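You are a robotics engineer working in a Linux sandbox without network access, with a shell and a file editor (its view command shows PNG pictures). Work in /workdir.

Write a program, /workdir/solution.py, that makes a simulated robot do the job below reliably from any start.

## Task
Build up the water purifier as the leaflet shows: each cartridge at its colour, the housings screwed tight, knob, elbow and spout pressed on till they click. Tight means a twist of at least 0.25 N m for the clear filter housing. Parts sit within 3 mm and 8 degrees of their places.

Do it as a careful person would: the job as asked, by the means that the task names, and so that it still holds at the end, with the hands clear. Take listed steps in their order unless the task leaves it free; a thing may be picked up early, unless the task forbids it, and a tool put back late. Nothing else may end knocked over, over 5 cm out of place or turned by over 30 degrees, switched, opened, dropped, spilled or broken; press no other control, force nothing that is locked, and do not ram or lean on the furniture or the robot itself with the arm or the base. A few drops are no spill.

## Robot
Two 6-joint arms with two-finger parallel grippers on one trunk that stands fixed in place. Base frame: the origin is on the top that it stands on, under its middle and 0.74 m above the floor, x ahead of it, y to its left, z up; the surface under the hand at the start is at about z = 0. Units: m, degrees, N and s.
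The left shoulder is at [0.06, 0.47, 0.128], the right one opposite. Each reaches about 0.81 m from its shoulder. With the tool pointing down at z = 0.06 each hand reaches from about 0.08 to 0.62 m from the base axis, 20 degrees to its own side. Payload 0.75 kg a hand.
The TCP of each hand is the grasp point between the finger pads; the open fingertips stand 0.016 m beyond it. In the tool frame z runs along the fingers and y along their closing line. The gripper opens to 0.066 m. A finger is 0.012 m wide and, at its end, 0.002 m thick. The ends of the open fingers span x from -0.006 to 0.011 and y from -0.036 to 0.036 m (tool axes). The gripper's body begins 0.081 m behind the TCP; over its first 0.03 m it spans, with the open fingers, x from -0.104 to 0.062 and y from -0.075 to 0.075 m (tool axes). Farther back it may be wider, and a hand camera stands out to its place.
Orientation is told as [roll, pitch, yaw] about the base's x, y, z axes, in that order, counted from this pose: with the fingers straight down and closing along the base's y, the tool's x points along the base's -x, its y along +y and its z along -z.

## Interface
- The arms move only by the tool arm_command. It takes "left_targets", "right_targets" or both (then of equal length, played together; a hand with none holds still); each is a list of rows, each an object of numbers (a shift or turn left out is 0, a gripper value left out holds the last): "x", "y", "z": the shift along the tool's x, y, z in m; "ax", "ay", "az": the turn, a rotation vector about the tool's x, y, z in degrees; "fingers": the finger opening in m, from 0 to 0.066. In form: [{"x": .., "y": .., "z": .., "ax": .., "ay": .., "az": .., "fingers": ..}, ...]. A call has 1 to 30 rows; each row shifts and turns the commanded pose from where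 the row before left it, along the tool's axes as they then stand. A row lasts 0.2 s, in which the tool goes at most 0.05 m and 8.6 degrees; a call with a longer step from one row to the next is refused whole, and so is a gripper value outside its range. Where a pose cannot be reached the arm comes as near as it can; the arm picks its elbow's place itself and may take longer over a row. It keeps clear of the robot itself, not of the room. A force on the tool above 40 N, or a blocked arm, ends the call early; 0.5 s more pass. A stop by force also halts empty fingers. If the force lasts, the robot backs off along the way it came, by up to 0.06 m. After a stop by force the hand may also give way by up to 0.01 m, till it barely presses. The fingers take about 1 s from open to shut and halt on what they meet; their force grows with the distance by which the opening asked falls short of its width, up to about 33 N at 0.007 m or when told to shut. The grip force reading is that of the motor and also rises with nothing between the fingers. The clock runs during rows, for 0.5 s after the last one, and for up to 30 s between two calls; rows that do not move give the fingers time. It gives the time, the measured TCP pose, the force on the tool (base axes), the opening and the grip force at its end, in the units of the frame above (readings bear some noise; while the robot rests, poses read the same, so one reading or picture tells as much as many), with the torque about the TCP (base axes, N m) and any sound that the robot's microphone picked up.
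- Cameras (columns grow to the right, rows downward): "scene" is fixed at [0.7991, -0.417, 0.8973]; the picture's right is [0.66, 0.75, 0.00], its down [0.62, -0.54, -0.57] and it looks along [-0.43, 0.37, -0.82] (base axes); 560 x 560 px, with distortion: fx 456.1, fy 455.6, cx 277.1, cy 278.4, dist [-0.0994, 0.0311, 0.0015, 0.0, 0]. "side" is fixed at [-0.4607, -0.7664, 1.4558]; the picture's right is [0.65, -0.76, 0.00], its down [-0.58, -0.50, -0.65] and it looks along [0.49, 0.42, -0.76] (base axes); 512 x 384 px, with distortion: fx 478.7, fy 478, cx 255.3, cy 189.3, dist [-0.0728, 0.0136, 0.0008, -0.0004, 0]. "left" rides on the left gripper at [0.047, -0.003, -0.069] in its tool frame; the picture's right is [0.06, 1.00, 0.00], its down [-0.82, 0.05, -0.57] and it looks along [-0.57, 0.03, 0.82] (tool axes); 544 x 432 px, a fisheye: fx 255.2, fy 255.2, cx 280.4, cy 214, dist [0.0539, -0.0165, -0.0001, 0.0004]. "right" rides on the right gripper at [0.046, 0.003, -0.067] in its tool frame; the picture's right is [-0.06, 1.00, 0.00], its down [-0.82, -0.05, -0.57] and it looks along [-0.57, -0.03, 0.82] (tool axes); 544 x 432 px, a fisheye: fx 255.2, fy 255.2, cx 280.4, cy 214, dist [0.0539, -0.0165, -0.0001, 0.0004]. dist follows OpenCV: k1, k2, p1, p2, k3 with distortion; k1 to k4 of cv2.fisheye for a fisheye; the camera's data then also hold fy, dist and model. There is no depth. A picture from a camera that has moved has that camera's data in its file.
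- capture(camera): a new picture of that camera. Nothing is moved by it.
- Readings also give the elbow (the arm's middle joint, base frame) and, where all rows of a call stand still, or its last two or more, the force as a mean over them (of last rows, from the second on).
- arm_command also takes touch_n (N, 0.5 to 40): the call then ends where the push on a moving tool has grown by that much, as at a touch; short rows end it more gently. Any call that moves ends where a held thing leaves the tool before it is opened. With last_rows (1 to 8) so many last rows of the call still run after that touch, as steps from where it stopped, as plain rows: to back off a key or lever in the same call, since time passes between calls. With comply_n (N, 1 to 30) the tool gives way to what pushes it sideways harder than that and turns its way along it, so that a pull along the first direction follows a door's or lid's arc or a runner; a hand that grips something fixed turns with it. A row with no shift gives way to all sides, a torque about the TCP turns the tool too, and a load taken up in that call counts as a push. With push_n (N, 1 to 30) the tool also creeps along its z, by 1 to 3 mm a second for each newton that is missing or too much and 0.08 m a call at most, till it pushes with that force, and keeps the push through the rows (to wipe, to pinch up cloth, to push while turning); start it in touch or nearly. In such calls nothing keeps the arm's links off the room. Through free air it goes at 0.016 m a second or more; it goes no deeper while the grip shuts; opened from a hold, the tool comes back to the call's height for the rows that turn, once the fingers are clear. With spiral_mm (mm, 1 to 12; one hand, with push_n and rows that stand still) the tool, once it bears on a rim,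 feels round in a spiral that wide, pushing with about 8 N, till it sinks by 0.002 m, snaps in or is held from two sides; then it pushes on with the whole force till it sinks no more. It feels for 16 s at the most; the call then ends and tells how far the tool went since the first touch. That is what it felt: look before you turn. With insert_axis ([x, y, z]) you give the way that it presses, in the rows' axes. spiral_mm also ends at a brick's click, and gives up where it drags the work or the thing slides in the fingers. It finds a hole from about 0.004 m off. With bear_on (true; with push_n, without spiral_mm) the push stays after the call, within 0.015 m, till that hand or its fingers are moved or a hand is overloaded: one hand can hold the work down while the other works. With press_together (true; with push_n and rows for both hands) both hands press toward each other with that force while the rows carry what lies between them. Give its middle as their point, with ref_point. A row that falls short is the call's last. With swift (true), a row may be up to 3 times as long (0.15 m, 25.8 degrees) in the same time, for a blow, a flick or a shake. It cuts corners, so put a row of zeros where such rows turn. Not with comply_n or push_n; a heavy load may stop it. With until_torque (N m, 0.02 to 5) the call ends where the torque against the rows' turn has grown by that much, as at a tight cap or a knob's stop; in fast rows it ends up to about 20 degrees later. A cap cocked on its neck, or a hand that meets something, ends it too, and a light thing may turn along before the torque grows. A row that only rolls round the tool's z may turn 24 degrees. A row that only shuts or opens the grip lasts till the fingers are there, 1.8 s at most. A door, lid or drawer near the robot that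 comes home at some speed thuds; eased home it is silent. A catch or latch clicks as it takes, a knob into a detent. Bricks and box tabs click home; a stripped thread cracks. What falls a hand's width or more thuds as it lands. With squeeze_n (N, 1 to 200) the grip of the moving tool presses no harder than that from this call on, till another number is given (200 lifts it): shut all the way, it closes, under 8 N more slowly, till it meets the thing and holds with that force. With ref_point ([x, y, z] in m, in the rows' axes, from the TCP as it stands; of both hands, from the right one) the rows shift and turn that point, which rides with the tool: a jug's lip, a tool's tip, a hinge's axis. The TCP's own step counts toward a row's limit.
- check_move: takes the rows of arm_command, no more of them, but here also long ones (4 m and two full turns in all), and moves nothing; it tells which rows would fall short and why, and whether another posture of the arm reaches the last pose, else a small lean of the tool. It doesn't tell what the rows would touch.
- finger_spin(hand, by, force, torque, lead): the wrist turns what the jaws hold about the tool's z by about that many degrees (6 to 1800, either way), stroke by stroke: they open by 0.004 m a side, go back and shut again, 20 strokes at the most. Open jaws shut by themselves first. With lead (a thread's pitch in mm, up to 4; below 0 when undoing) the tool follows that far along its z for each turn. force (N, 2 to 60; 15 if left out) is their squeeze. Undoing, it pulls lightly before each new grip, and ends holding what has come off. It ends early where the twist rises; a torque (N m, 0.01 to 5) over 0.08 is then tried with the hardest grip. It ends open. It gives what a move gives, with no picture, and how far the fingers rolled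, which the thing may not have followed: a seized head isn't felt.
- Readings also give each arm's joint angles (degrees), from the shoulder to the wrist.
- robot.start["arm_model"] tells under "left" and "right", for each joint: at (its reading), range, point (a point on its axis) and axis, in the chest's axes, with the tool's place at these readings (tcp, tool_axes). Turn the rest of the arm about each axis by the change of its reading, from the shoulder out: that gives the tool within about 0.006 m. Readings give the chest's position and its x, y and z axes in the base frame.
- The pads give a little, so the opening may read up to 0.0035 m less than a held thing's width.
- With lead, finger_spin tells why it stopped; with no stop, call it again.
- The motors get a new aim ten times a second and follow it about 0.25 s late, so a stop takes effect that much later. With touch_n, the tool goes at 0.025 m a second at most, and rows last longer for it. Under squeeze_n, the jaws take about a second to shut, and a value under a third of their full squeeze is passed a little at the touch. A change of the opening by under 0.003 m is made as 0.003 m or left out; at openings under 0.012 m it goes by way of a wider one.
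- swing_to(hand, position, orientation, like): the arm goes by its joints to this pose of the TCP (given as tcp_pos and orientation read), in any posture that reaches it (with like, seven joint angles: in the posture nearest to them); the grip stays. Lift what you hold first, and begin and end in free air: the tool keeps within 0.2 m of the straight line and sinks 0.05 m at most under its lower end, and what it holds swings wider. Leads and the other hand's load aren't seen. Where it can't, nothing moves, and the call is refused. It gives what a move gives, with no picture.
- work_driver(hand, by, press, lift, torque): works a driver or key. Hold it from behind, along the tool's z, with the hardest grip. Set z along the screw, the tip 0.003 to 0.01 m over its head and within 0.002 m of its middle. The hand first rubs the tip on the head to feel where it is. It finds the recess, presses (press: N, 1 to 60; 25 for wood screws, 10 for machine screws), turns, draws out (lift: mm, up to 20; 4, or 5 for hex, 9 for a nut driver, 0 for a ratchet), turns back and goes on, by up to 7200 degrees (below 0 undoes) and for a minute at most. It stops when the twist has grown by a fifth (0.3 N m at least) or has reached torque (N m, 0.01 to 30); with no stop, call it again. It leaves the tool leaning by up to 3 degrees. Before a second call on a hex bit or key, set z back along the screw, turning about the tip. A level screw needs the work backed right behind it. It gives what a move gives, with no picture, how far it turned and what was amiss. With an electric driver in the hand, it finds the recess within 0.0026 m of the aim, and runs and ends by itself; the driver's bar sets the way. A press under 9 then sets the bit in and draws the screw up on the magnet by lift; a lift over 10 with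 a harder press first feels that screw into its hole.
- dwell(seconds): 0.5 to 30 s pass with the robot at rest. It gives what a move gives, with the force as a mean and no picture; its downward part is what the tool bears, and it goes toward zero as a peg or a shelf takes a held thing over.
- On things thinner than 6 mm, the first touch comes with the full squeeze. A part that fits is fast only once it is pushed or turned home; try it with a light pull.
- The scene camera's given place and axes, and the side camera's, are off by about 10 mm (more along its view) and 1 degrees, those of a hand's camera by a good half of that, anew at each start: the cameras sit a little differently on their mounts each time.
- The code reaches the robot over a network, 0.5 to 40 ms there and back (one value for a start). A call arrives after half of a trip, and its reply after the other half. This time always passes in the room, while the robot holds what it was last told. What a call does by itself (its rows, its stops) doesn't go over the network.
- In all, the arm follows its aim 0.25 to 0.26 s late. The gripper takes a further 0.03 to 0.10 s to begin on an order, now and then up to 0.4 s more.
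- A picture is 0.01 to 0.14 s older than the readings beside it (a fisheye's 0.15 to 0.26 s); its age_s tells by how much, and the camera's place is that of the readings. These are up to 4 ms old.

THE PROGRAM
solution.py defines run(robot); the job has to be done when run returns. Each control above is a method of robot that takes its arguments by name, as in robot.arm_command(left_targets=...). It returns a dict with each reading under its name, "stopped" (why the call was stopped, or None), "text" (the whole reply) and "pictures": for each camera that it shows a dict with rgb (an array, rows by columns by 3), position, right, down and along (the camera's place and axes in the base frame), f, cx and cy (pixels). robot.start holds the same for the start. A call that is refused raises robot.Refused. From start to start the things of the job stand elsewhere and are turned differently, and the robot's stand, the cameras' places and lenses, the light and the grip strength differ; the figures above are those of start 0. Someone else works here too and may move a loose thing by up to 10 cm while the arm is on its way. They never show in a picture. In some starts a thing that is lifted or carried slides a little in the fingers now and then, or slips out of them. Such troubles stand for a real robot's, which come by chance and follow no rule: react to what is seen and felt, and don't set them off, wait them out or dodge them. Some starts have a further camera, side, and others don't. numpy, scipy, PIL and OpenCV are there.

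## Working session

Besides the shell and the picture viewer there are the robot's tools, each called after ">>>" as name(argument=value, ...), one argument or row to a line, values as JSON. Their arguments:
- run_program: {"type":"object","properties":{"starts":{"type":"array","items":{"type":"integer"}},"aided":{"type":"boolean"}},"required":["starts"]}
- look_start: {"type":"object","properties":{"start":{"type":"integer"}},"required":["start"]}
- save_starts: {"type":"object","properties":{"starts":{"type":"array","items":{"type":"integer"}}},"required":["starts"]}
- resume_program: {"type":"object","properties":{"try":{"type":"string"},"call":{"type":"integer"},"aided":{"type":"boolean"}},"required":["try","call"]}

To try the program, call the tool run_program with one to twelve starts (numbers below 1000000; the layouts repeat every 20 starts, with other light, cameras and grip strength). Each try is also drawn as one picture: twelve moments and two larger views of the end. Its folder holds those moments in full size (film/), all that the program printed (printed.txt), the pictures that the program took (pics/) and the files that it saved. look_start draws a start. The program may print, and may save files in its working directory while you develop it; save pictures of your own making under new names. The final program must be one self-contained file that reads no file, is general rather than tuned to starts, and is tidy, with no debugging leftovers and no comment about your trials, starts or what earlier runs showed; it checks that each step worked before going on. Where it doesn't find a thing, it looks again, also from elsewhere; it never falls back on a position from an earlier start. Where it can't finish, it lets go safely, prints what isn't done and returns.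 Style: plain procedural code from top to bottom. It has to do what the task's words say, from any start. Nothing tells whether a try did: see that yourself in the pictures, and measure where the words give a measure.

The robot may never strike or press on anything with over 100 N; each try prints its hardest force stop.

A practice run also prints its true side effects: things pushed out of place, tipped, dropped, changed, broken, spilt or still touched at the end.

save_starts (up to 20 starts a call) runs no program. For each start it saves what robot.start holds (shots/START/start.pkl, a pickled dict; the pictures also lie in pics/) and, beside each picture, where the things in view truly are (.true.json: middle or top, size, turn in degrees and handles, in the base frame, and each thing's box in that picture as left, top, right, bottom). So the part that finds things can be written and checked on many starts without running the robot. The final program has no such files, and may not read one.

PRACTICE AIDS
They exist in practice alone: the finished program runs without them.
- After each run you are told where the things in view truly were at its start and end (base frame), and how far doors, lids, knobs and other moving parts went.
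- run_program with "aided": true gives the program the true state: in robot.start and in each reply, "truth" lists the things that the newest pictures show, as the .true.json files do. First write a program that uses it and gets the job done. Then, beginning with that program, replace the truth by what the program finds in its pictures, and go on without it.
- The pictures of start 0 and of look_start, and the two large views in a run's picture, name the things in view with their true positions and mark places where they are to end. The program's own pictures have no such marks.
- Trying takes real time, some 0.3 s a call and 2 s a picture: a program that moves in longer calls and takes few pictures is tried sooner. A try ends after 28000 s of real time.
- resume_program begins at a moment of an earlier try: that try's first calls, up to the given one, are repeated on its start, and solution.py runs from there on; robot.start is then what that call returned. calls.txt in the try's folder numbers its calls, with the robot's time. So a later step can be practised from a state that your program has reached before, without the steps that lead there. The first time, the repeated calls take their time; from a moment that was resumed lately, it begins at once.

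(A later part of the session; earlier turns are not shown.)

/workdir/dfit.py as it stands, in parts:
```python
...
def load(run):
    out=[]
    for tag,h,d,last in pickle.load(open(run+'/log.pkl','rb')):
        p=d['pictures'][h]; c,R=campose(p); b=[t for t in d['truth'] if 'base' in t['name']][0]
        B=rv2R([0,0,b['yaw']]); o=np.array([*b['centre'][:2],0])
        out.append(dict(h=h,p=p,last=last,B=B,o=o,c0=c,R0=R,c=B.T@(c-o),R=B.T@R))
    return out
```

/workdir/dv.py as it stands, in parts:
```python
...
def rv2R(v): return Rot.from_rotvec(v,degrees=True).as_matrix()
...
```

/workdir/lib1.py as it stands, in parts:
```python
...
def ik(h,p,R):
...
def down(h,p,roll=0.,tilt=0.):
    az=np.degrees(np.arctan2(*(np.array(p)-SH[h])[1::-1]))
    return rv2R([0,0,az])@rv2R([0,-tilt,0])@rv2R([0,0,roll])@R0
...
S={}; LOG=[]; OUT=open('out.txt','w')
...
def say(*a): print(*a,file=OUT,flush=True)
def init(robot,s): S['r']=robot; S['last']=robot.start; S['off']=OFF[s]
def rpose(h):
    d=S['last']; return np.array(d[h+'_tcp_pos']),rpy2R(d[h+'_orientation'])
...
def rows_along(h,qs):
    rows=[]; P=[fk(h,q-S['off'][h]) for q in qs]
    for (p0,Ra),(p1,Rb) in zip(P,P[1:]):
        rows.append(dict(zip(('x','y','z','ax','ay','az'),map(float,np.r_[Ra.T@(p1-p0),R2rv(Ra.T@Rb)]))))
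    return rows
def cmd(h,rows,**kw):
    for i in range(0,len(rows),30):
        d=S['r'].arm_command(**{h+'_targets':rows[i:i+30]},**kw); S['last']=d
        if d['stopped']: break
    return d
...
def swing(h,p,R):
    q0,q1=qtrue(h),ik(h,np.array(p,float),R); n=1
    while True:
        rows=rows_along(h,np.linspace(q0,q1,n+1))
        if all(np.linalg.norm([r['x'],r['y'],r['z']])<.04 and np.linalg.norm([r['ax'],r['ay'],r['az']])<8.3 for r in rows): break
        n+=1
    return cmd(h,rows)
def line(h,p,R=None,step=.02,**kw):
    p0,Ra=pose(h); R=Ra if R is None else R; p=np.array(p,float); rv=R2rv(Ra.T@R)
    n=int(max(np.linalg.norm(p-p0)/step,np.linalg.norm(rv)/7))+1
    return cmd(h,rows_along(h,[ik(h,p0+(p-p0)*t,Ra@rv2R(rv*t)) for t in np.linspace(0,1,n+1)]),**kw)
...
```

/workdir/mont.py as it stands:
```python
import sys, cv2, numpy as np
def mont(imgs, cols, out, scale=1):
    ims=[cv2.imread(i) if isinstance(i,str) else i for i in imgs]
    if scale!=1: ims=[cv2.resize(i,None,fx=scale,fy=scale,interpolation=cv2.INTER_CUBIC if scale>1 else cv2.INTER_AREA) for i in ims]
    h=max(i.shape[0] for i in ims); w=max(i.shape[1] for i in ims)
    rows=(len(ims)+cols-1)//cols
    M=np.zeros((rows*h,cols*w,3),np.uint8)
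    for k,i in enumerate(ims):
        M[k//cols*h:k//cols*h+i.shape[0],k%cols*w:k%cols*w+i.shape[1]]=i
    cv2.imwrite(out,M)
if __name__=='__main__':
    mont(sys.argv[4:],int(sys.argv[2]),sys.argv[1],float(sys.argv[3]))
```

View /workdir/v/a.png

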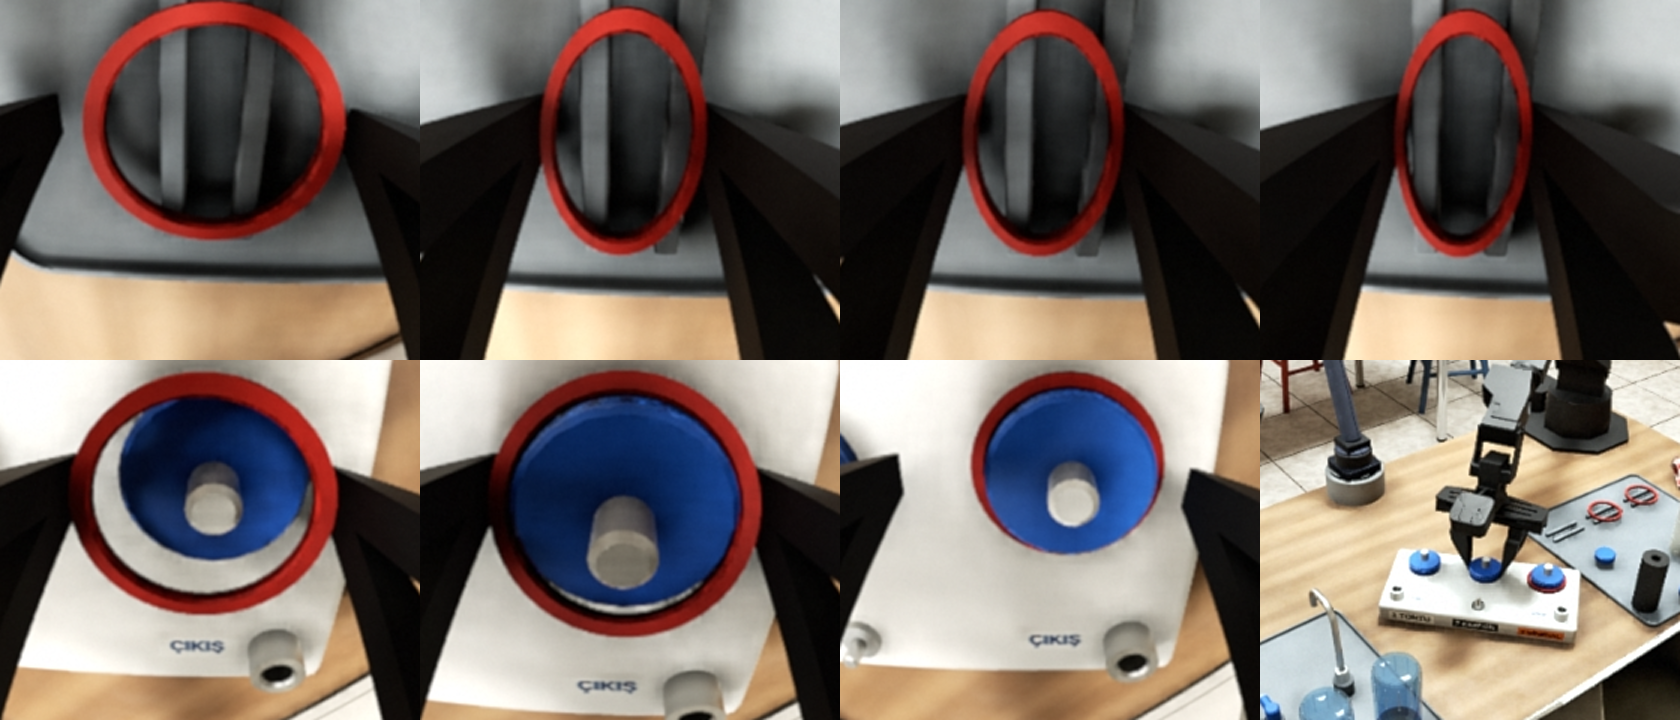

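```bash
cd /workdir; python3 - <<'E'
import json,numpy as np
from dv import *
import matplotlib
E
python3 - <<'E'
import json
from dv import *
ims=[]
for s in range(20):
    T=json.load(open(f'shots/{s}/pics/000_scene.true.json'))['things']
    b=T[0]; B=rv2R([0,0,b['yaw']])[:2,:2]; o=np.array(b['centre'][:2])
    P=[o+B@x for x in ([-.088,.028],[0,.028],[.088,.028],[-.112,-.044],[0,-.044],[.112,-.044])]
    print(s,o,b['yaw'],'L',[round(np.linalg.norm(p-[.06,.47])*100) for p in P],'R',[round(np.linalg.norm(p-[.06,-.47])*100) for p in P])
    im=np.full((230,480,3),255,np.uint8); k=400
    px=lambda p:(int(240-p[1]*k),int(245-p[0]*k))
    for y in(.47,-.47):
        for r in (.5,.565): cv2.circle(im,px([.06,y]),int(r*k),(200,200,200),1)
        cv2.circle(im,px([.06,y]),int(.1*k),(100,100,100),-1)
    cv2.polylines(im,[np.array([px(o+B@x) for x in([.135,.066],[-.135,.066],[-.135,-.066],[.135,-.066])])],True,(0,0,0))
    for p in P[:3]: cv2.circle(im,px(p),9,(255,0,0),1)
    for t in T[1:]:
        c=np.array(t['centre']); n=t['name']; d=rv2R([0,0,t['yaw']])
        col=(0,0,255) if 'ring' in n else (255,0,0) if 'stopper' in n else (255,180,80) if 'hous' in n else (0,160,0) if 'elbow' in n else (200,0,200) if 'spout' in n else (0,0,0)
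        cv2.circle(im,px(c),int(t['size'][0]*k/2),col,-1 if t['tilt']<60 else 1)
        if t['tilt']>60:
            for a in(0,1): cv2.line(im,px(c),px(c+d[:,a]*.057*(1 if 'hous' in n else .4)),(0,0,255) if a==0 else (0,200,0))
    cv2.putText(im,str(s),(5,20),0,.7,(0,0,0)); cv2.rectangle(im,(0,0),(479,229),0); ims.append(im)
mont(ims,4,'v/a.png')
E
```

```text
0 [0.442 0.027] -91.0 L [54, 60, 67, 47, 56, 65] R [71, 64, 58, 70, 60, 51]
1 [ 0.415 -0.071] -91.0 L [59, 66, 74, 53, 62, 72] R [62, 55, 49, 60, 51, 42]
2 [0.324 0.024] -163.0 L [57, 55, 53, 52, 48, 46] R [61, 54, 48, 67, 59, 52]
3 [ 0.359 -0.014] 43.0 L [57, 54, 53, 64, 61, 60] R [47, 55, 64, 43, 54, 65]
4 [0.344 0.002] 11.0 L [50, 52, 56, 56, 59, 63] R [52, 57, 63, 45, 52, 60]
5 [ 0.381 -0.048] 2.0 L [54, 59, 64, 60, 65, 71] R [50, 55, 61, 43, 50, 58]
6 [0.339 0.031] -95.0 L [47, 54, 61, 41, 49, 59] R [67, 59, 51, 66, 56, 45]
7 [ 0.305 -0.07 ] 170.0 L [67, 62, 57, 63, 56, 50] R [48, 44, 42, 56, 51, 48]
8 [0.362 0.081] 23.0 L [45, 47, 50, 52, 54, 57] R [58, 65, 72, 51, 60, 70]
9 [ 0.383 -0.012] -44.0 L [49, 57, 66, 48, 59, 70] R [61, 59, 58, 55, 52, 51]
10 [0.353 0.085] -86.0 L [43, 50, 57, 37, 46, 56] R [72, 64, 57, 71, 61, 51]
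11 [0.334 0.031] 58.0 L [54, 49, 46, 61, 56, 52] R [49, 57, 66, 46, 57, 68]
12 [0.327 0.057] 160.0 L [58, 51, 44, 56, 47, 38] R [58, 56, 56, 66, 63, 63]
13 [ 0.38  -0.048] -20.0 L [52, 59, 67, 56, 64, 72] R [54, 56, 59, 46, 49, 53]
14 [0.404 0.072] -88.0 L [48, 54, 61, 41, 50, 59] R [73, 66, 59, 72, 62, 53]
15 [0.32  0.005] -165.0 L [59, 56, 55, 53, 49, 47] R [59, 52, 46, 65, 57, 51]
16 [ 0.332 -0.089] 157.0 L [71, 64, 58, 69, 59, 51] R [47, 44, 43, 54, 51, 50]
17 [0.301 0.052] 21.0 L [45, 45, 48, 52, 53, 55] R [54, 59, 66, 47, 55, 63]
18 [0.337 0.069] 5.0 L [42, 46, 51, 49, 53, 59] R [59, 63, 68, 51, 57, 64]
19 [ 0.321 -0.088] 169.0 L [69, 64, 59, 66, 58, 52] R [48, 44, 41, 55, 50, 47]Traceback (most recent call last):
  File "<stdin>", line 3, in <module>
ModuleNotFoundError: No module named 'matplotlib'
```

View /workdir/v/a.png

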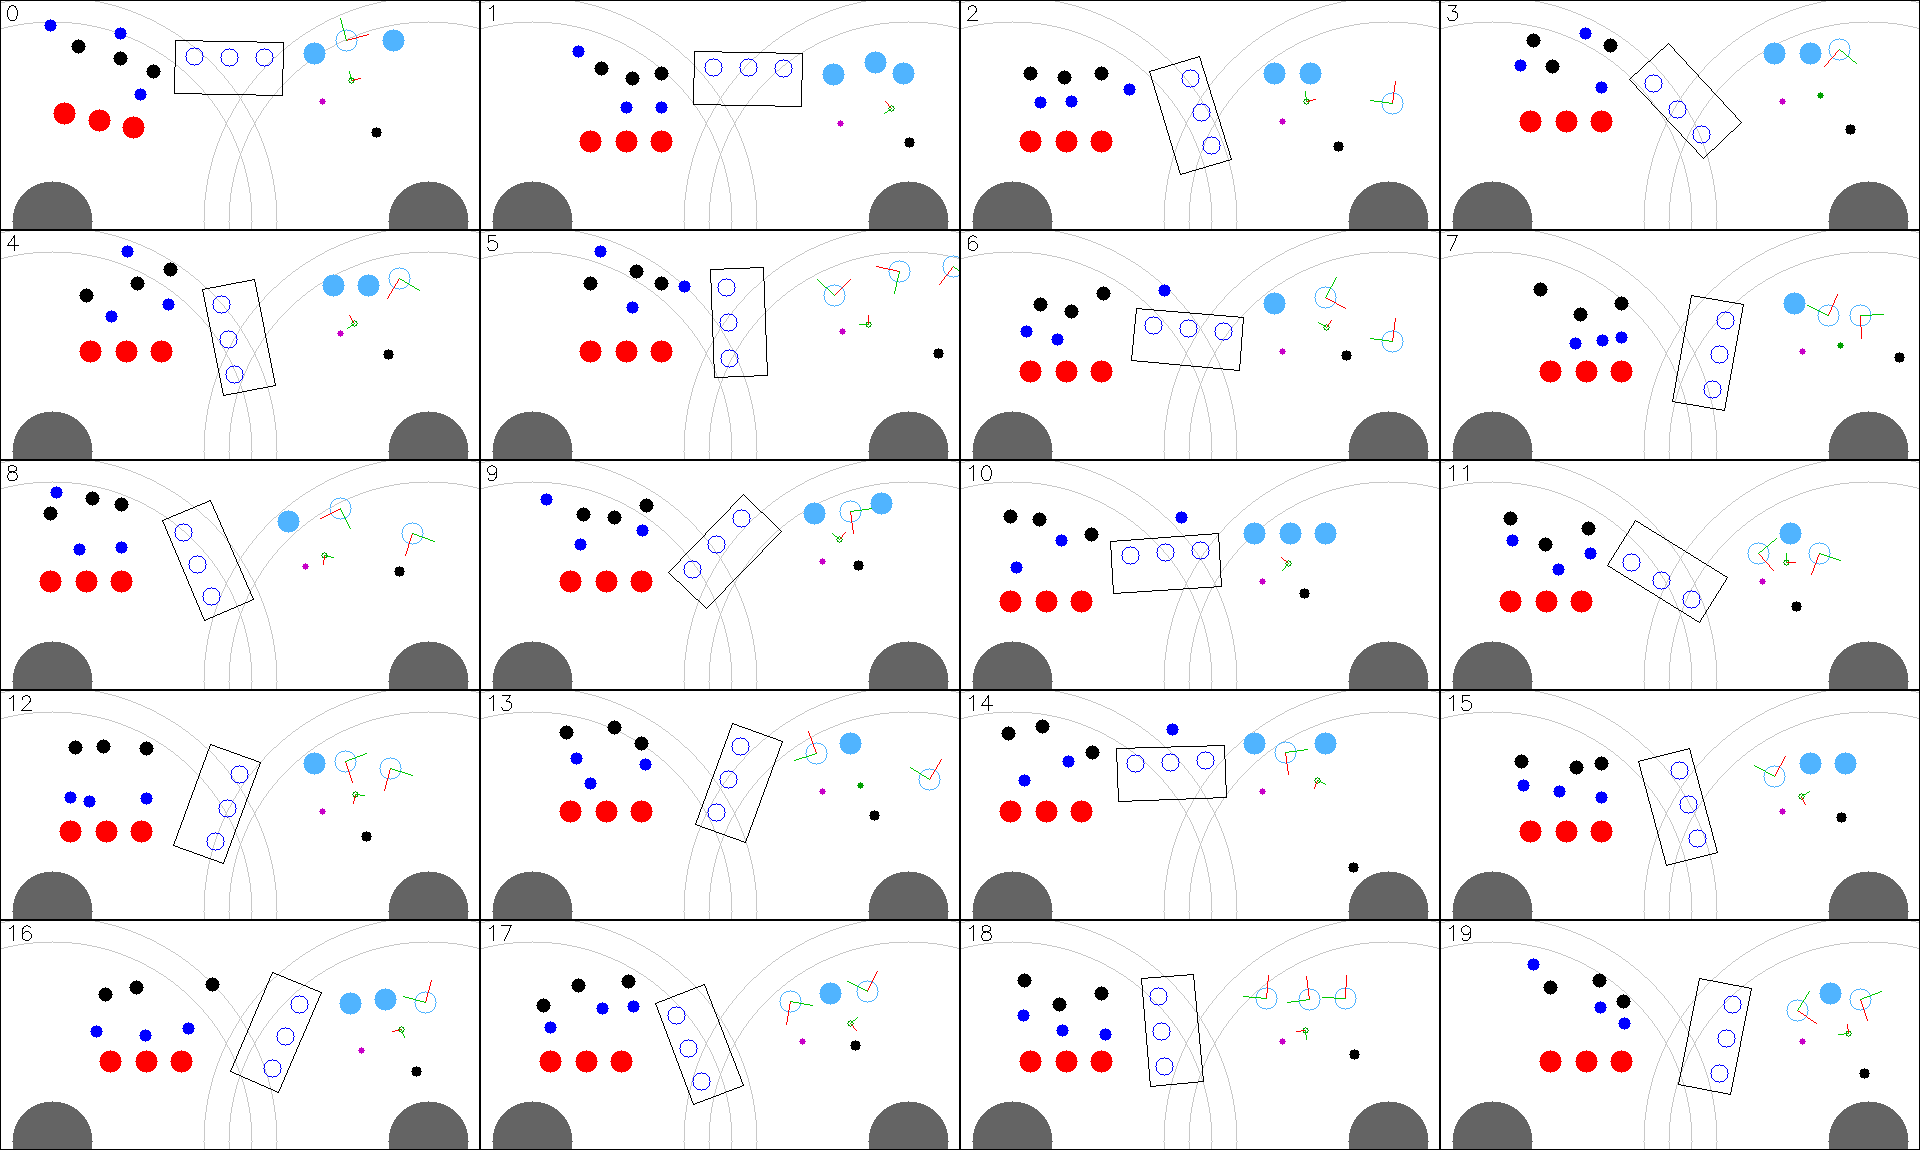

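```bash
cd /workdir; cat lib1.py > solution.py; cat >> solution.py <<'E'
BAND=np.array([.27,.7,.42,.25,.38,.3])
def qr(h): return ik(h,*rpose(h))
def play(h,qs):
    qs=[S['c']]+list(qs); S['c']=qs[-1].copy(); return cmd(h,rows_along(h,qs))
def run(robot):
    t0=time.time()
    init(robot,3); S['off']={'left':np.zeros(6),'right':np.zeros(6)}; h='right'; rng=np.random.default_rng(0)
    swing('left',[.25,.35,.25],down('left',[.25,.35,0])); S['c']=qr(h); D={}
    for mode in ('ff','degauss','degauss2'):
      for k in range(10):
        p=np.array([.21,-.03,.16])+rng.uniform(-1,1,3)*[.06,.03,.03]; R=down(h,p,rng.uniform(-20,20),rng.uniform(0,15))
        g=ik(h,p,R); up=ik(h,p+[0,0,.04],R)
        play(h,np.linspace(S['c'],up,9)[1:]); E=[]
        for it in range(6):
            m=qr(h); err=g-m; lag=np.clip(S['c']-m,-BAND*1.3,BAND*1.3); S['c']=m+lag
            if mode=='ff':
                s=np.sign(err); push=np.maximum(.6*BAND+abs(err),np.where(it>0,s*lag+np.maximum(abs(err)*.7,.04),0))
                new=np.where(abs(err)>[.04,.04,.04,.12,.12,.3],m+s*push,m+np.clip(lag,-.4*BAND,.4*BAND))
                play(h,np.linspace(S['c'],new,3 if it==0 else 2)[1:])
            else:
                new=g if it==0 else S['c']+err
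                if mode=='degauss': amp=np.repeat([1.6,-1.4,1.25,-1.1,1.,-.9,.8,-.7,0],2)
                else: amp=np.r_[np.linspace(3,.8,14)*(-1)**np.arange(14),0]
                play(h,list(np.linspace(S['c'],new,3)[1:])+[new+a*BAND for a in amp])
            E.append(np.r_[(rpose(h)[0]-p)*1000,qr(h)-g])
        D.setdefault(mode,[]).append(E)
      E=np.array(D[mode]); say(mode,time.time()-t0,S['last']['time_s']); say(np.sqrt((E**2).mean(0)).round(2)); say(np.linalg.norm(E[...,:2],axis=2).round(1))
E
```

```text
(no output)
```

>>> run_program(
  starts=[3],
  aided=true,
)

```text
start 3: the program crashed; ended at 366 s after 143 calls; force stops 0; side effects: none; picture: runs/008_start3/film.png
truly, at the start (base frame, m): purifier base middle [0.359, -0.014, 0.029], turned 43.0 degrees; red sealing ring middle [0.31, 0.373, 0.013], turned -90.0 degrees; white filter cartridge middle [0.446, 0.319, 0.047], turned 173.0 degrees; blue cartridge stopper middle [0.528, 0.237, 0.013], turned -92.0 degrees; red sealing ring middle [0.31, 0.285, 0.013], turned -90.0 degrees; black filter cartridge middle [0.499, 0.174, 0.047], turned -107.0 degrees; blue cartridge stopper middle [0.448, 0.398, 0.013], turned 116.0 degrees; red sealing ring middle [0.31, 0.197, 0.013], turned -90.0 degrees; orange filter cartridge middle [0.511, 0.367, 0.047], turned 28.0 degrees; blue cartridge stopper middle [0.395, 0.197, 0.013], turned -90.0 degrees; clear filter housing middle [0.48, -0.237, 0.061], turned -90.0 degrees; clear filter housing middle [0.48, -0.325, 0.061], turned -90.0 degrees; clear filter housing middle [0.49, -0.399, 0.032], turned 139.0 degrees; blue inlet elbow middle [0.373, -0.35, 0.022], turned -90.0 degrees; black flow knob middle [0.289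, -0.427, 0.014], turned 29.0 degrees; swan neck spout middle [0.359, -0.255, 0.076], turned -90.0 degrees
truly, at the end (base frame, m): purifier base middle [0.359, -0.014, 0.029], turned 43.0 degrees; red sealing ring middle [0.31, 0.373, 0.013], turned -90.0 degrees; white filter cartridge middle [0.446, 0.319, 0.047], turned 173.0 degrees; blue cartridge stopper middle [0.528, 0.237, 0.013], turned -92.0 degrees; red sealing ring middle [0.31, 0.285, 0.013], turned -90.0 degrees; black filter cartridge middle [0.499, 0.174, 0.047], turned -107.0 degrees; blue cartridge stopper middle [0.448, 0.398, 0.013], turned 116.0 degrees; red sealing ring middle [0.31, 0.197, 0.013], turned -90.0 degrees; orange filter cartridge middle [0.511, 0.367, 0.047], turned 28.0 degrees; blue cartridge stopper middle [0.395, 0.197, 0.013], turned -90.0 degrees; clear filter housing middle [0.48, -0.237, 0.061], turned -90.0 degrees; clear filter housing middle [0.48, -0.325, 0.061], turned -90.0 degrees; clear filter housing middle [0.49, -0.399, 0.032], turned 139.0 degrees; blue inlet elbow middle [0.373, -0.35, 0.022], turned -90.0 degrees; black flow knob middle [0.289, -0.427, 0.014], turned 29.0 degrees; swan neck spout middle [0.359, -0.255, 0.076], turned -90.0 degrees
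Traceback (most recent call last):
  File "solution.py", line 101, in run
    play(h,list(np.linspace(S['c'],new,3)[1:])+[new+a*BAND for a in amp])
    ~~~~^^^^^^^^^^^^^^^^^^^^^^^^^^^^^^^^^^^^^^^^^^^^^^^^^^^^^^^^^^^^^^^^^
  File "solution.py", line 81, in play
    qs=[S['c']]+list(qs); S['c']=qs[-1].copy(); return cmd(h,rows_along(h,qs))
                                                       ~~~^^^^^^^^^^^^^^^^^^^^
  File "solution.py", line 42, in cmd
    d=S['r'].arm_command(**{h+'_targets':rows[i:i+30]},**kw); S['last']=d
Refused: row 4 steps farther than a row can; nothing moved
```

```bash
cd /workdir; cat $(ls -d runs/* | tail -1)/out.txt
```

```text
ff 66.80717468261719 69.7
[[0.6  1.31 3.02 0.11 0.3  0.42 0.21 0.22 0.19]
 [0.31 0.88 1.2  0.06 0.15 0.22 0.13 0.27 0.1 ]
 [0.73 0.85 1.58 0.08 0.12 0.26 0.17 0.2  0.16]
 [0.6  0.83 0.63 0.07 0.13 0.11 0.14 0.21 0.22]
 [0.77 0.67 0.6  0.1  0.09 0.18 0.22 0.17 0.2 ]
 [0.43 0.79 0.91 0.07 0.08 0.19 0.12 0.1  0.18]]
[[0.5 0.4 1.7 1.6 0.5 0.7]
 [1.5 0.2 0.5 0.6 1.7 1.5]
 [1.5 0.9 1.1 0.8 0.6 0.3]
 [0.4 0.9 0.3 1.  0.8 0.7]
 [1.2 0.3 1.  0.6 1.  0.7]
 [2.2 1.3 1.3 1.5 1.5 1.9]
 [0.9 0.5 1.4 0.5 0.5 0.4]
 [2.2 2.1 1.4 1.2 0.2 0.5]
 [1.3 0.6 0.7 1.1 0.6 0.3]
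 [1.3 0.5 0.6 0.5 1.5 0.4]]
degauss 308.14334630966187 363.7
[[1.23 1.   1.98 0.15 0.2  0.36 0.16 0.27 0.15]
 [1.09 1.03 1.5  0.14 0.17 0.27 0.15 0.24 0.17]
 [1.04 1.05 0.91 0.14 0.2  0.26 0.17 0.19 0.24]
 [1.17 0.67 0.86 0.12 0.18 0.26 0.17 0.21 0.26]
 [0.96 1.58 1.22 0.11 0.25 0.35 0.18 0.11 0.22]
 [0.89 1.2  1.21 0.1  0.25 0.28 0.15 0.21 0.17]]
[[2.4 1.9 1.9 2.1 1.5 1.5]
 [1.6 2.1 1.9 1.7 0.9 0.7]
 [1.6 1.  0.6 0.6 2.1 1. ]
 [2.  1.8 2.5 0.3 3.3 2. ]
 [0.4 0.5 0.5 0.3 0.5 1. ]
 [1.1 1.8 0.6 1.  0.9 0.9]
 [1.8 1.  1.3 1.7 2.3 2.2]
 [1.4 1.5 1.7 2.  0.4 1.5]
 [1.7 1.5 1.5 0.8 3.  1.3]
 [0.7 1.1 0.7 1.3 0.3 2. ]]
```

```bash
cd /workdir && ls && ls runs | tail -20 && cat lib1.py
```

```text
b1.pkl
cal.pkl
dfit.py
dv.py
lib0.py
lib1.py
mont.py
pics
runs
shots
solution.py
start0
t1.py
t2.py
t3.py
t4.py
t5.py
v
002_start10
003_start10
004_start10
005_start15
005_start23
005_start3
006_start3
007_start3
008_start3
import numpy as np, cv2, pickle, time
from scipy.spatial.transform import Rotation as Rot
np.set_printoptions(suppress=True,linewidth=170)
R0=np.diag([-1.,1.,-1.]); Z=np.array([0,0,1.])
def rv2R(v): return Rot.from_rotvec(v,degrees=True).as_matrix()
def R2rv(R): return Rot.from_matrix(R).as_rotvec(degrees=True)
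def rpy2R(o): return Rot.from_euler('xyz',o,degrees=True).as_matrix()@R0
SH={'left':np.array([.06,.47,.128]),'right':np.array([.06,-.47,.128])}
def fk(h,q):
    R1=rv2R([0,0,q[0]]); R2=R1@rv2R([0,q[1],0]); e=SH[h]+R2@[.06,0,.3]
    R3=R2@rv2R([0,q[2],0]); w=e+R3@[0,0,.3]; R6=R3@rv2R([0,0,q[3]])@rv2R([0,q[4],0])@rv2R([0,0,q[5]])
    return w+R6@[0,0,.2],R6
def ik(h,p,R):
    w=p-0.2*R[:,2]-SH[h]; az=np.arctan2(w[1],w[0]); r=np.hypot(w[0],w[1]); d=np.hypot(r,w[2])
    a,b=np.hypot(.06,.3),.3
    assert d<a+b,('reach',h,p,d)
    q2=np.arctan2(r,w[2])-np.arccos((a*a+d*d-b*b)/(2*a*d)); e=np.pi-np.arccos((a*a+b*b-d*d)/(2*a*b))
    F=Rot.from_euler('ZY',[az,q2+e]).as_matrix()
    q4,q5,q6=Rot.from_matrix(F.T@R).as_euler('ZYZ',degrees=True)
    if abs(q4)>110: q4,q5,q6=(q4%360)-180,-q5,(q6%360)-180
    return np.array([np.degrees(az),np.degrees(q2)-11.31,np.degrees(e)+11.31,q4,q5,q6])
def down(h,p,roll=0.,tilt=0.):
    az=np.degrees(np.arctan2(*(np.array(p)-SH[h])[1::-1]))
    return rv2R([0,0,az])@rv2R([0,-tilt,0])@rv2R([0,0,roll])@R0
def ori(yaw,tilt=0.): return rv2R([0,0,yaw])@rv2R([0,-tilt,0])@R0
S={}; LOG=[]; OUT=open('out.txt','w')
OFF={3:{'left':np.array([-0.44,-0.02,-0.12,1.54,-0.43,0.02]),'right':np.array([0.86,0.23,0.32,-0.93,-2.71,0.42])},
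 15:{'left':np.array([3.21,-0.26,-0.1,-7.38,1.82,1.7]),'right':np.array([-0.19,0.09,0.25,-0.58,0.56,-1.32])}}
def say(*a): print(*a,file=OUT,flush=True)
def init(robot,s): S['r']=robot; S['last']=robot.start; S['off']=OFF[s]
def rpose(h):
    d=S['last']; return np.array(d[h+'_tcp_pos']),rpy2R(d[h+'_orientation'])
def qtrue(h): return ik(h,*rpose(h))+S['off'][h]
def pose(h): return fk(h,qtrue(h))
def rows_along(h,qs):
    rows=[]; P=[fk(h,q-S['off'][h]) for q in qs]
    for (p0,Ra),(p1,Rb) in zip(P,P[1:]):
        rows.append(dict(zip(('x','y','z','ax','ay','az'),map(float,np.r_[Ra.T@(p1-p0),R2rv(Ra.T@Rb)]))))
    return rows
def cmd(h,rows,**kw):
    for i in range(0,len(rows),30):
        d=S['r'].arm_command(**{h+'_targets':rows[i:i+30]},**kw); S['last']=d
        if d['stopped']: break
    return d
def show(h,tag,*names):
    d=S['last'];q,Q=pose(h)
    extra={k:v for k,v in d.items() if not any(k.endswith(e) for e in ('_tcp_pos','_orientation','_contact_force','_wrist_torque','_finger_gap','_finger_force','angles','_elbow','z of','mean force')) and k not in('text','truth','pictures','time_s','chest position','chest axes') and v}
    say(h[0],tag,(q*1000).round(1),'F',d[h+'_contact_force'],'T',d[h+'_wrist_torque'],'g',d[h+'_finger_gap'],d[h+'_finger_force'],'t',d['time_s'],extra or '',*[tr(n) for n in names])
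def T(name,k=0): return [t for t in S['last']['truth'] if name in t['name']][k]
def C(name,k=0): return np.array(T(name,k)['centre'])
def tr(n):
    t=T(*n) if isinstance(n,tuple) else T(n); return f"| {n} {np.round(np.array(t['centre'])*1000)} y{t['yaw']} t{t['tilt']} {t['foot_top_z']}"
def swing(h,p,R):
    q0,q1=qtrue(h),ik(h,np.array(p,float),R); n=1
    while True:
        rows=rows_along(h,np.linspace(q0,q1,n+1))
        if all(np.linalg.norm([r['x'],r['y'],r['z']])<.04 and np.linalg.norm([r['ax'],r['ay'],r['az']])<8.3 for r in rows): break
        n+=1
    return cmd(h,rows)
def line(h,p,R=None,step=.02,**kw):
    p0,Ra=pose(h); R=Ra if R is None else R; p=np.array(p,float); rv=R2rv(Ra.T@R)
    n=int(max(np.linalg.norm(p-p0)/step,np.linalg.norm(rv)/7))+1
    return cmd(h,rows_along(h,[ik(h,p0+(p-p0)*t,Ra@rv2R(rv*t)) for t in np.linspace(0,1,n+1)]),**kw)
def fine(h,p,R,tol=.0008,n=10,step=.02):
    E=[]
    for i in range(n):
        line(h,p,R,step); e=pose(h)[0]-p; E.append(round(float(np.linalg.norm(e))*1000,1))
        if np.linalg.norm(e*[1,1,.6])<tol: break
    say('  fine',E)
def grip(h,g,**kw): return cmd(h,[{'fingers':g}],**kw)
def cap(c,tag=''):
    d=S['r'].capture(camera=c); LOG.append((tag,c,d,{k:v for k,v in S['last'].items() if k!='pictures'})); return d
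def save(): pickle.dump(LOG,open('log.pkl','wb'))
def lookat(t,dist,R):
    return np.array(t)-R@np.array([-.57,0,.82])*dist-R@np.array([.047,0,-.068])
def onbase(x,y,z):
    b=T('base'); return rv2R([0,0,b['yaw']])@[x,y,z]+np.r_[b['centre'][:2],0]
```

```bash
cd /workdir && cat dv.py && cat dfit.py && cat t5.py && cat mont.py
```

```text
import numpy as np, cv2, pickle, sys
from scipy.spatial.transform import Rotation as Rot
from scipy.optimize import least_squares
from scipy.ndimage import map_coordinates
from mont import mont
np.set_printoptions(suppress=True,linewidth=170,precision=4)
R0=np.diag([-1.,1.,-1.])
def rv2R(v): return Rot.from_rotvec(v,degrees=True).as_matrix()
def R2rv(R): return Rot.from_matrix(R).as_rotvec(degrees=True)
def rpy2R(o): return Rot.from_euler('xyz',o,degrees=True).as_matrix()@R0
def campose(p):
    R=np.stack([p['right'],p['down'],p['along']],1); u,_,v=np.linalg.svd(R); return np.array(p['position']),u@v
def proj(p,c,R,X):
    Y=(np.asarray(X)-c)@R
    r=np.hypot(Y[...,0],Y[...,1])+1e-12; t=np.arctan2(r,Y[...,2]); k=p['dist']; t2=t*t
    s=t*(1+t2*(k[0]+t2*(k[1]+t2*(k[2]+t2*k[3]))))/r
    return np.stack([p['f']*s*Y[...,0]+p['cx'],p['fy']*s*Y[...,1]+p['cy']],-1)
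def rays(p,uv):
    uv=np.asarray(uv,float); x=(uv[...,0]-p['cx'])/p['f']; y=(uv[...,1]-p['cy'])/p['fy']; d=np.hypot(x,y)+1e-12; t=d.copy(); k=p['dist']
    for i in range(6):
        t2=t*t; t=d/(1+t2*(k[0]+t2*(k[1]+t2*(k[2]+t2*k[3]))))
    return np.stack([np.sin(t)*x/d,np.sin(t)*y/d,np.cos(t)],-1)
def dots(img,uv,s,col=(0,255,0)):
    for u,v in np.asarray(uv).reshape(-1,2):
        if abs(u)<3000 and abs(v)<3000: cv2.circle(img,(int(round((u+.5)*s-.5)),int(round((v+.5)*s-.5))),1,col,-1)
def big(rgb,s): return cv2.resize(rgb[...,::-1].copy(),None,fx=s,fy=s,interpolation=cv2.INTER_CUBIC)
from dv import *
def cyl(c,x,y,r,z0,z1,n=36,c0=None,parts='tbs'):
    c0=c if c0 is None else c0
    ph=np.arctan2(c0[1]-y,c0[0]-x); D=np.hypot(c0[1]-y,c0[0]-x); al=np.arccos(min(1,r/D))
    X=[];T=[];O=[]
    def arc(a0,a1,m,z,s):
        a=a0+(a1-a0)*(np.arange(m)+.5)/m; u=np.c_[np.cos(a),np.sin(a),0*a]
        X.append(u*r+[x,y,z]);T.append(np.c_[-u[:,1],u[:,0],0*a]);O.append(u+[0,0,s])
    if 't' in parts: arc(ph+al,ph+2*np.pi-al,n//2,z1,1)
    if 'b' in parts: arc(ph-al,ph+al,n//2,z0,-1)
    if 'o' in parts: arc(0,2*np.pi,n,z1,1)
    if 's' in parts:
        for s in(-1,1):
            u=np.array([np.cos(ph+s*al),np.sin(ph+s*al),0]); z=z0+(z1-z0)*np.array([.25,.5,.75])
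            X.append(u*r+np.c_[0*z+x,0*z+y,z]);T.append(np.tile([0,0,1.],(3,1)));O.append(np.tile(u,(3,1)))
    return np.concatenate(X),np.concatenate(T),np.concatenate(O)
def slab(c,a,b,H,n=16):
    X=[];T=[];O=[]
    for o,t,d,l in(([0,1,0],[1,0,0],b,a),([0,-1,0],[1,0,0],b,a),([1,0,0],[0,1,0],a,b),([-1,0,0],[0,1,0],a,b)):
        o=np.array(o,float);t=np.array(t,float); m=n if l==a else n//2
        s=np.linspace(-1,1,m)*(l-.012); near=c@o>d
        X.append(o*d+s[:,None]*t+[0,0,np.nan if near else H]);T.append(np.tile(t,(m,1)));O.append(np.tile(o+[0,0,1],(m,1)))
    return np.concatenate(X),np.concatenate(T),np.concatenate(O)
def normals(p,c,R,X,T,O):
    uv=proj(p,c,R,X); t=proj(p,c,R,X+1e-4*T)-uv; n=np.c_[t[:,1],-t[:,0]]; n/=np.linalg.norm(n,axis=1,keepdims=True)+1e-12
    n*=np.sign(np.sum(n*(proj(p,c,R,X+1e-4*O)-uv),1))[:,None]
    return uv,n
def sample(F,P):
    P=np.nan_to_num(P,nan=-99).astype(np.float32)
    return cv2.remap(F,P[...,0],P[...,1],cv2.INTER_LINEAR,borderMode=cv2.BORDER_REPLICATE)
def search(F,uv,n,rng):
    s=np.arange(-rng-1,rng+1.01,.5); P=uv[:,None]+s[None,:,None]*n[:,None]
    f=sample(F,P); g=f[:,:-4]-f[:,4:]; s=s[2:-2]
    k=np.clip(np.argmax(g*(1-.4*(s/rng)**2),1),1,len(s)-2); i=np.arange(len(k))
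    a,b,cc=g[i,k-1],g[i,k],g[i,k+1]
    off=s[k]+.5*np.clip(.5*(a-cc)/np.minimum(a-2*b+cc,-1e-6),-1,1)
    return off,b
def feats(rgb):
    I=rgb.astype(np.float32); R,G,B=I[...,0],I[...,1],I[...,2]
    return {'blue':B-R,'white':B.copy(),'unblue':R-B,'dark':-G,'unred':-R,'red':R.copy()}
def freemask(rgb):
    m=(cv2.GaussianBlur(rgb,(5,5),0).max(2)<62).astype(np.uint8)
    n,l,st,_=cv2.connectedComponentsWithStats(m)
    return 1-cv2.dilate((st[l,4]>3000).astype(np.uint8)*m,np.ones((9,9),np.uint8))
NAMES='H rb hb yb sx rp hp px py ph pr bev'.split()
D0=np.array([.028,.022,.040,.028,.08,.006,.058,.11,-.044,.044,.007,.001])
def base(c,D):
    H,rb,hb,yb,sx,rp,hp,px,py,ph,pr,bev=D
    out=[]
    for i in(-1,0,1):
        out.append(('blue',cyl(c,i*sx,yb,rb,H,hb,40,parts='tb')))
        out.append(('unblue',cyl(c,i*sx,yb,rp,hb,hp,12,parts='tb')))
    out.append(('white',slab(c,.135,.066,H-bev)))
    return out
def flat(m):
    return [np.concatenate([q[1][k] for q in m]) for k in range(3)]+[np.concatenate([[q[0]]*len(q[1][0]) for q in m])]
def measure(p,F,free,c,R,m,rng):
    X,T,O,nm=flat(m); uv,n=normals(p,c,R,X,T,O); off=np.zeros(len(X));g=off.copy()
    for k in set(nm):
        i=nm==k; off[i],g[i]=search(F[k],uv[i],n[i],rng)
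    ok=(sample(free.astype(np.float32),uv[None])[0]>.99)&(g>20)&np.isfinite(X[:,2])&(uv[:,0]>3)&(uv[:,0]<540)&(uv[:,1]>3)&(uv[:,1]<428)
    return uv+off[:,None]*n,n,ok,nm
def fitcam(p,c,R,model,coarse=True):
    F=feats(p['rgb']); free=freemask(p['rgb'])
    if coarse:
        X,T,O,nm=flat(model(c)); uv,n=normals(p,c,R,X,T,O); i=(nm=='blue')
        G=cv2.GaussianBlur(F['blue'],(0,0),2)
        sh=np.stack(np.meshgrid(np.arange(-40,41,2),np.arange(-40,41,2)),-1).reshape(-1,2)
        sc=np.clip(sample(G,uv[i][None]+sh[:,None]-3*n[i])-sample(G,uv[i][None]+sh[:,None]+3*n[i]),0,100).sum(1)
        s=sh[np.argmax(sc)]; u0=uv[i].mean(0); a,b=rays(p,u0),rays(p,u0+s)
        R=R@Rot.from_rotvec(np.cross(b,a)).as_matrix()
    for rng in(10,8,5,3,2,2):
        m=model(c); q,n,ok,nm=measure(p,F,free,c,R,m,rng); X=flat(m)[0]
        def res(x):
            return np.r_[np.sum((proj(p,c+x[:3]*1e-3,R@rv2R(x[3:]),X[ok])-q[ok])*n[ok],1),x[:3]*.02,x[3:]*.1]
        s=least_squares(res,np.zeros(6),loss='cauchy',f_scale=rng/5); c=c+s.x[:3]*1e-3; R=R@rv2R(s.x[3:])
    return c,R,(q,n,ok,nm),np.median(np.abs(s.fun))
def load(run):
    out=[]
    for tag,h,d,last in pickle.load(open(run+'/log.pkl','rb')):
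        p=d['pictures'][h]; c,R=campose(p); b=[t for t in d['truth'] if 'base' in t['name']][0]
        B=rv2R([0,0,b['yaw']]); o=np.array([*b['centre'][:2],0])
        out.append(dict(h=h,p=p,last=last,B=B,o=o,c0=c,R0=R,c=B.T@(c-o),R=B.T@R))
    return out
from t4 import *
def predB(v,y,m,b):
    c,R=v['c0']+v['Rt']@m[:3]*1e-3,v['Rt']@rv2R(m[3:])@v['Rt'].T@v['R0']
    Q=rv2R(y[3:]); c=v['t']+Q@(c-v['t'])+y[:3]*1e-3; R=Q@R
    B=v['B']@rv2R([0,0,b[2]]); o=v['o']+np.r_[b[:2],0]*1e-3
    return np.r_[(B.T@(c-o)-v['c'])*1e3,R2rv(v['R'].T@B.T@R)]
for s_,V in A.items():
  prep(V)
  for mode,P in enumerate((pred,predB)):
    def res(x,raw=False):
        r=[]
        for v in V:
            y=x[3:][12*(v['h']=='right'):][:12]; e=P(v,y[:6],y[6:12],x[:3])
            if raw:
                tgt=np.array([0,.028,.04]); r.append(np.r_[e[:3]+v['R']@np.cross(np.radians(e[3:]),v['R'].T@(tgt-v['c']))*1e3,v['R']@e[3:]])
            else: r.append(v['W']@e)
        if raw: return np.array(r)
        return np.r_[np.concatenate(r),x[:3]/[.4,.4,.3],x[3:]*np.tile(np.r_[[.1]*6,[.1]*3,[1]*3],2)]
    s=least_squares(res,np.zeros(27),method='lm',max_nfev=300); r=res(s.x,True)
    print(s_,mode,'cost',round(s.cost),'rms at target',r.std(0).round(2),'base',s.x[:3].round(2))
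    for k in (0,1):
        y=s.x[3+12*k:][:12]; print('   off',y[:6].round(2),'cam',y[6:12].round(2))
    if mode==0 and s_==15: print(np.c_[r.round(1),[v['last'][v['h']+'_joint angles'] for v in V]][:22])
import sys, cv2, numpy as np
def mont(imgs, cols, out, scale=1):
    ims=[cv2.imread(i) if isinstance(i,str) else i for i in imgs]
    if scale!=1: ims=[cv2.resize(i,None,fx=scale,fy=scale,interpolation=cv2.INTER_CUBIC if scale>1 else cv2.INTER_AREA) for i in ims]
    h=max(i.shape[0] for i in ims); w=max(i.shape[1] for i in ims)
    rows=(len(ims)+cols-1)//cols
    M=np.zeros((rows*h,cols*w,3),np.uint8)
    for k,i in enumerate(ims):
        M[k//cols*h:k//cols*h+i.shape[0],k%cols*w:k%cols*w+i.shape[1]]=i
    cv2.imwrite(out,M)
if __name__=='__main__':
    mont(sys.argv[4:],int(sys.argv[2]),sys.argv[1],float(sys.argv[3]))
```

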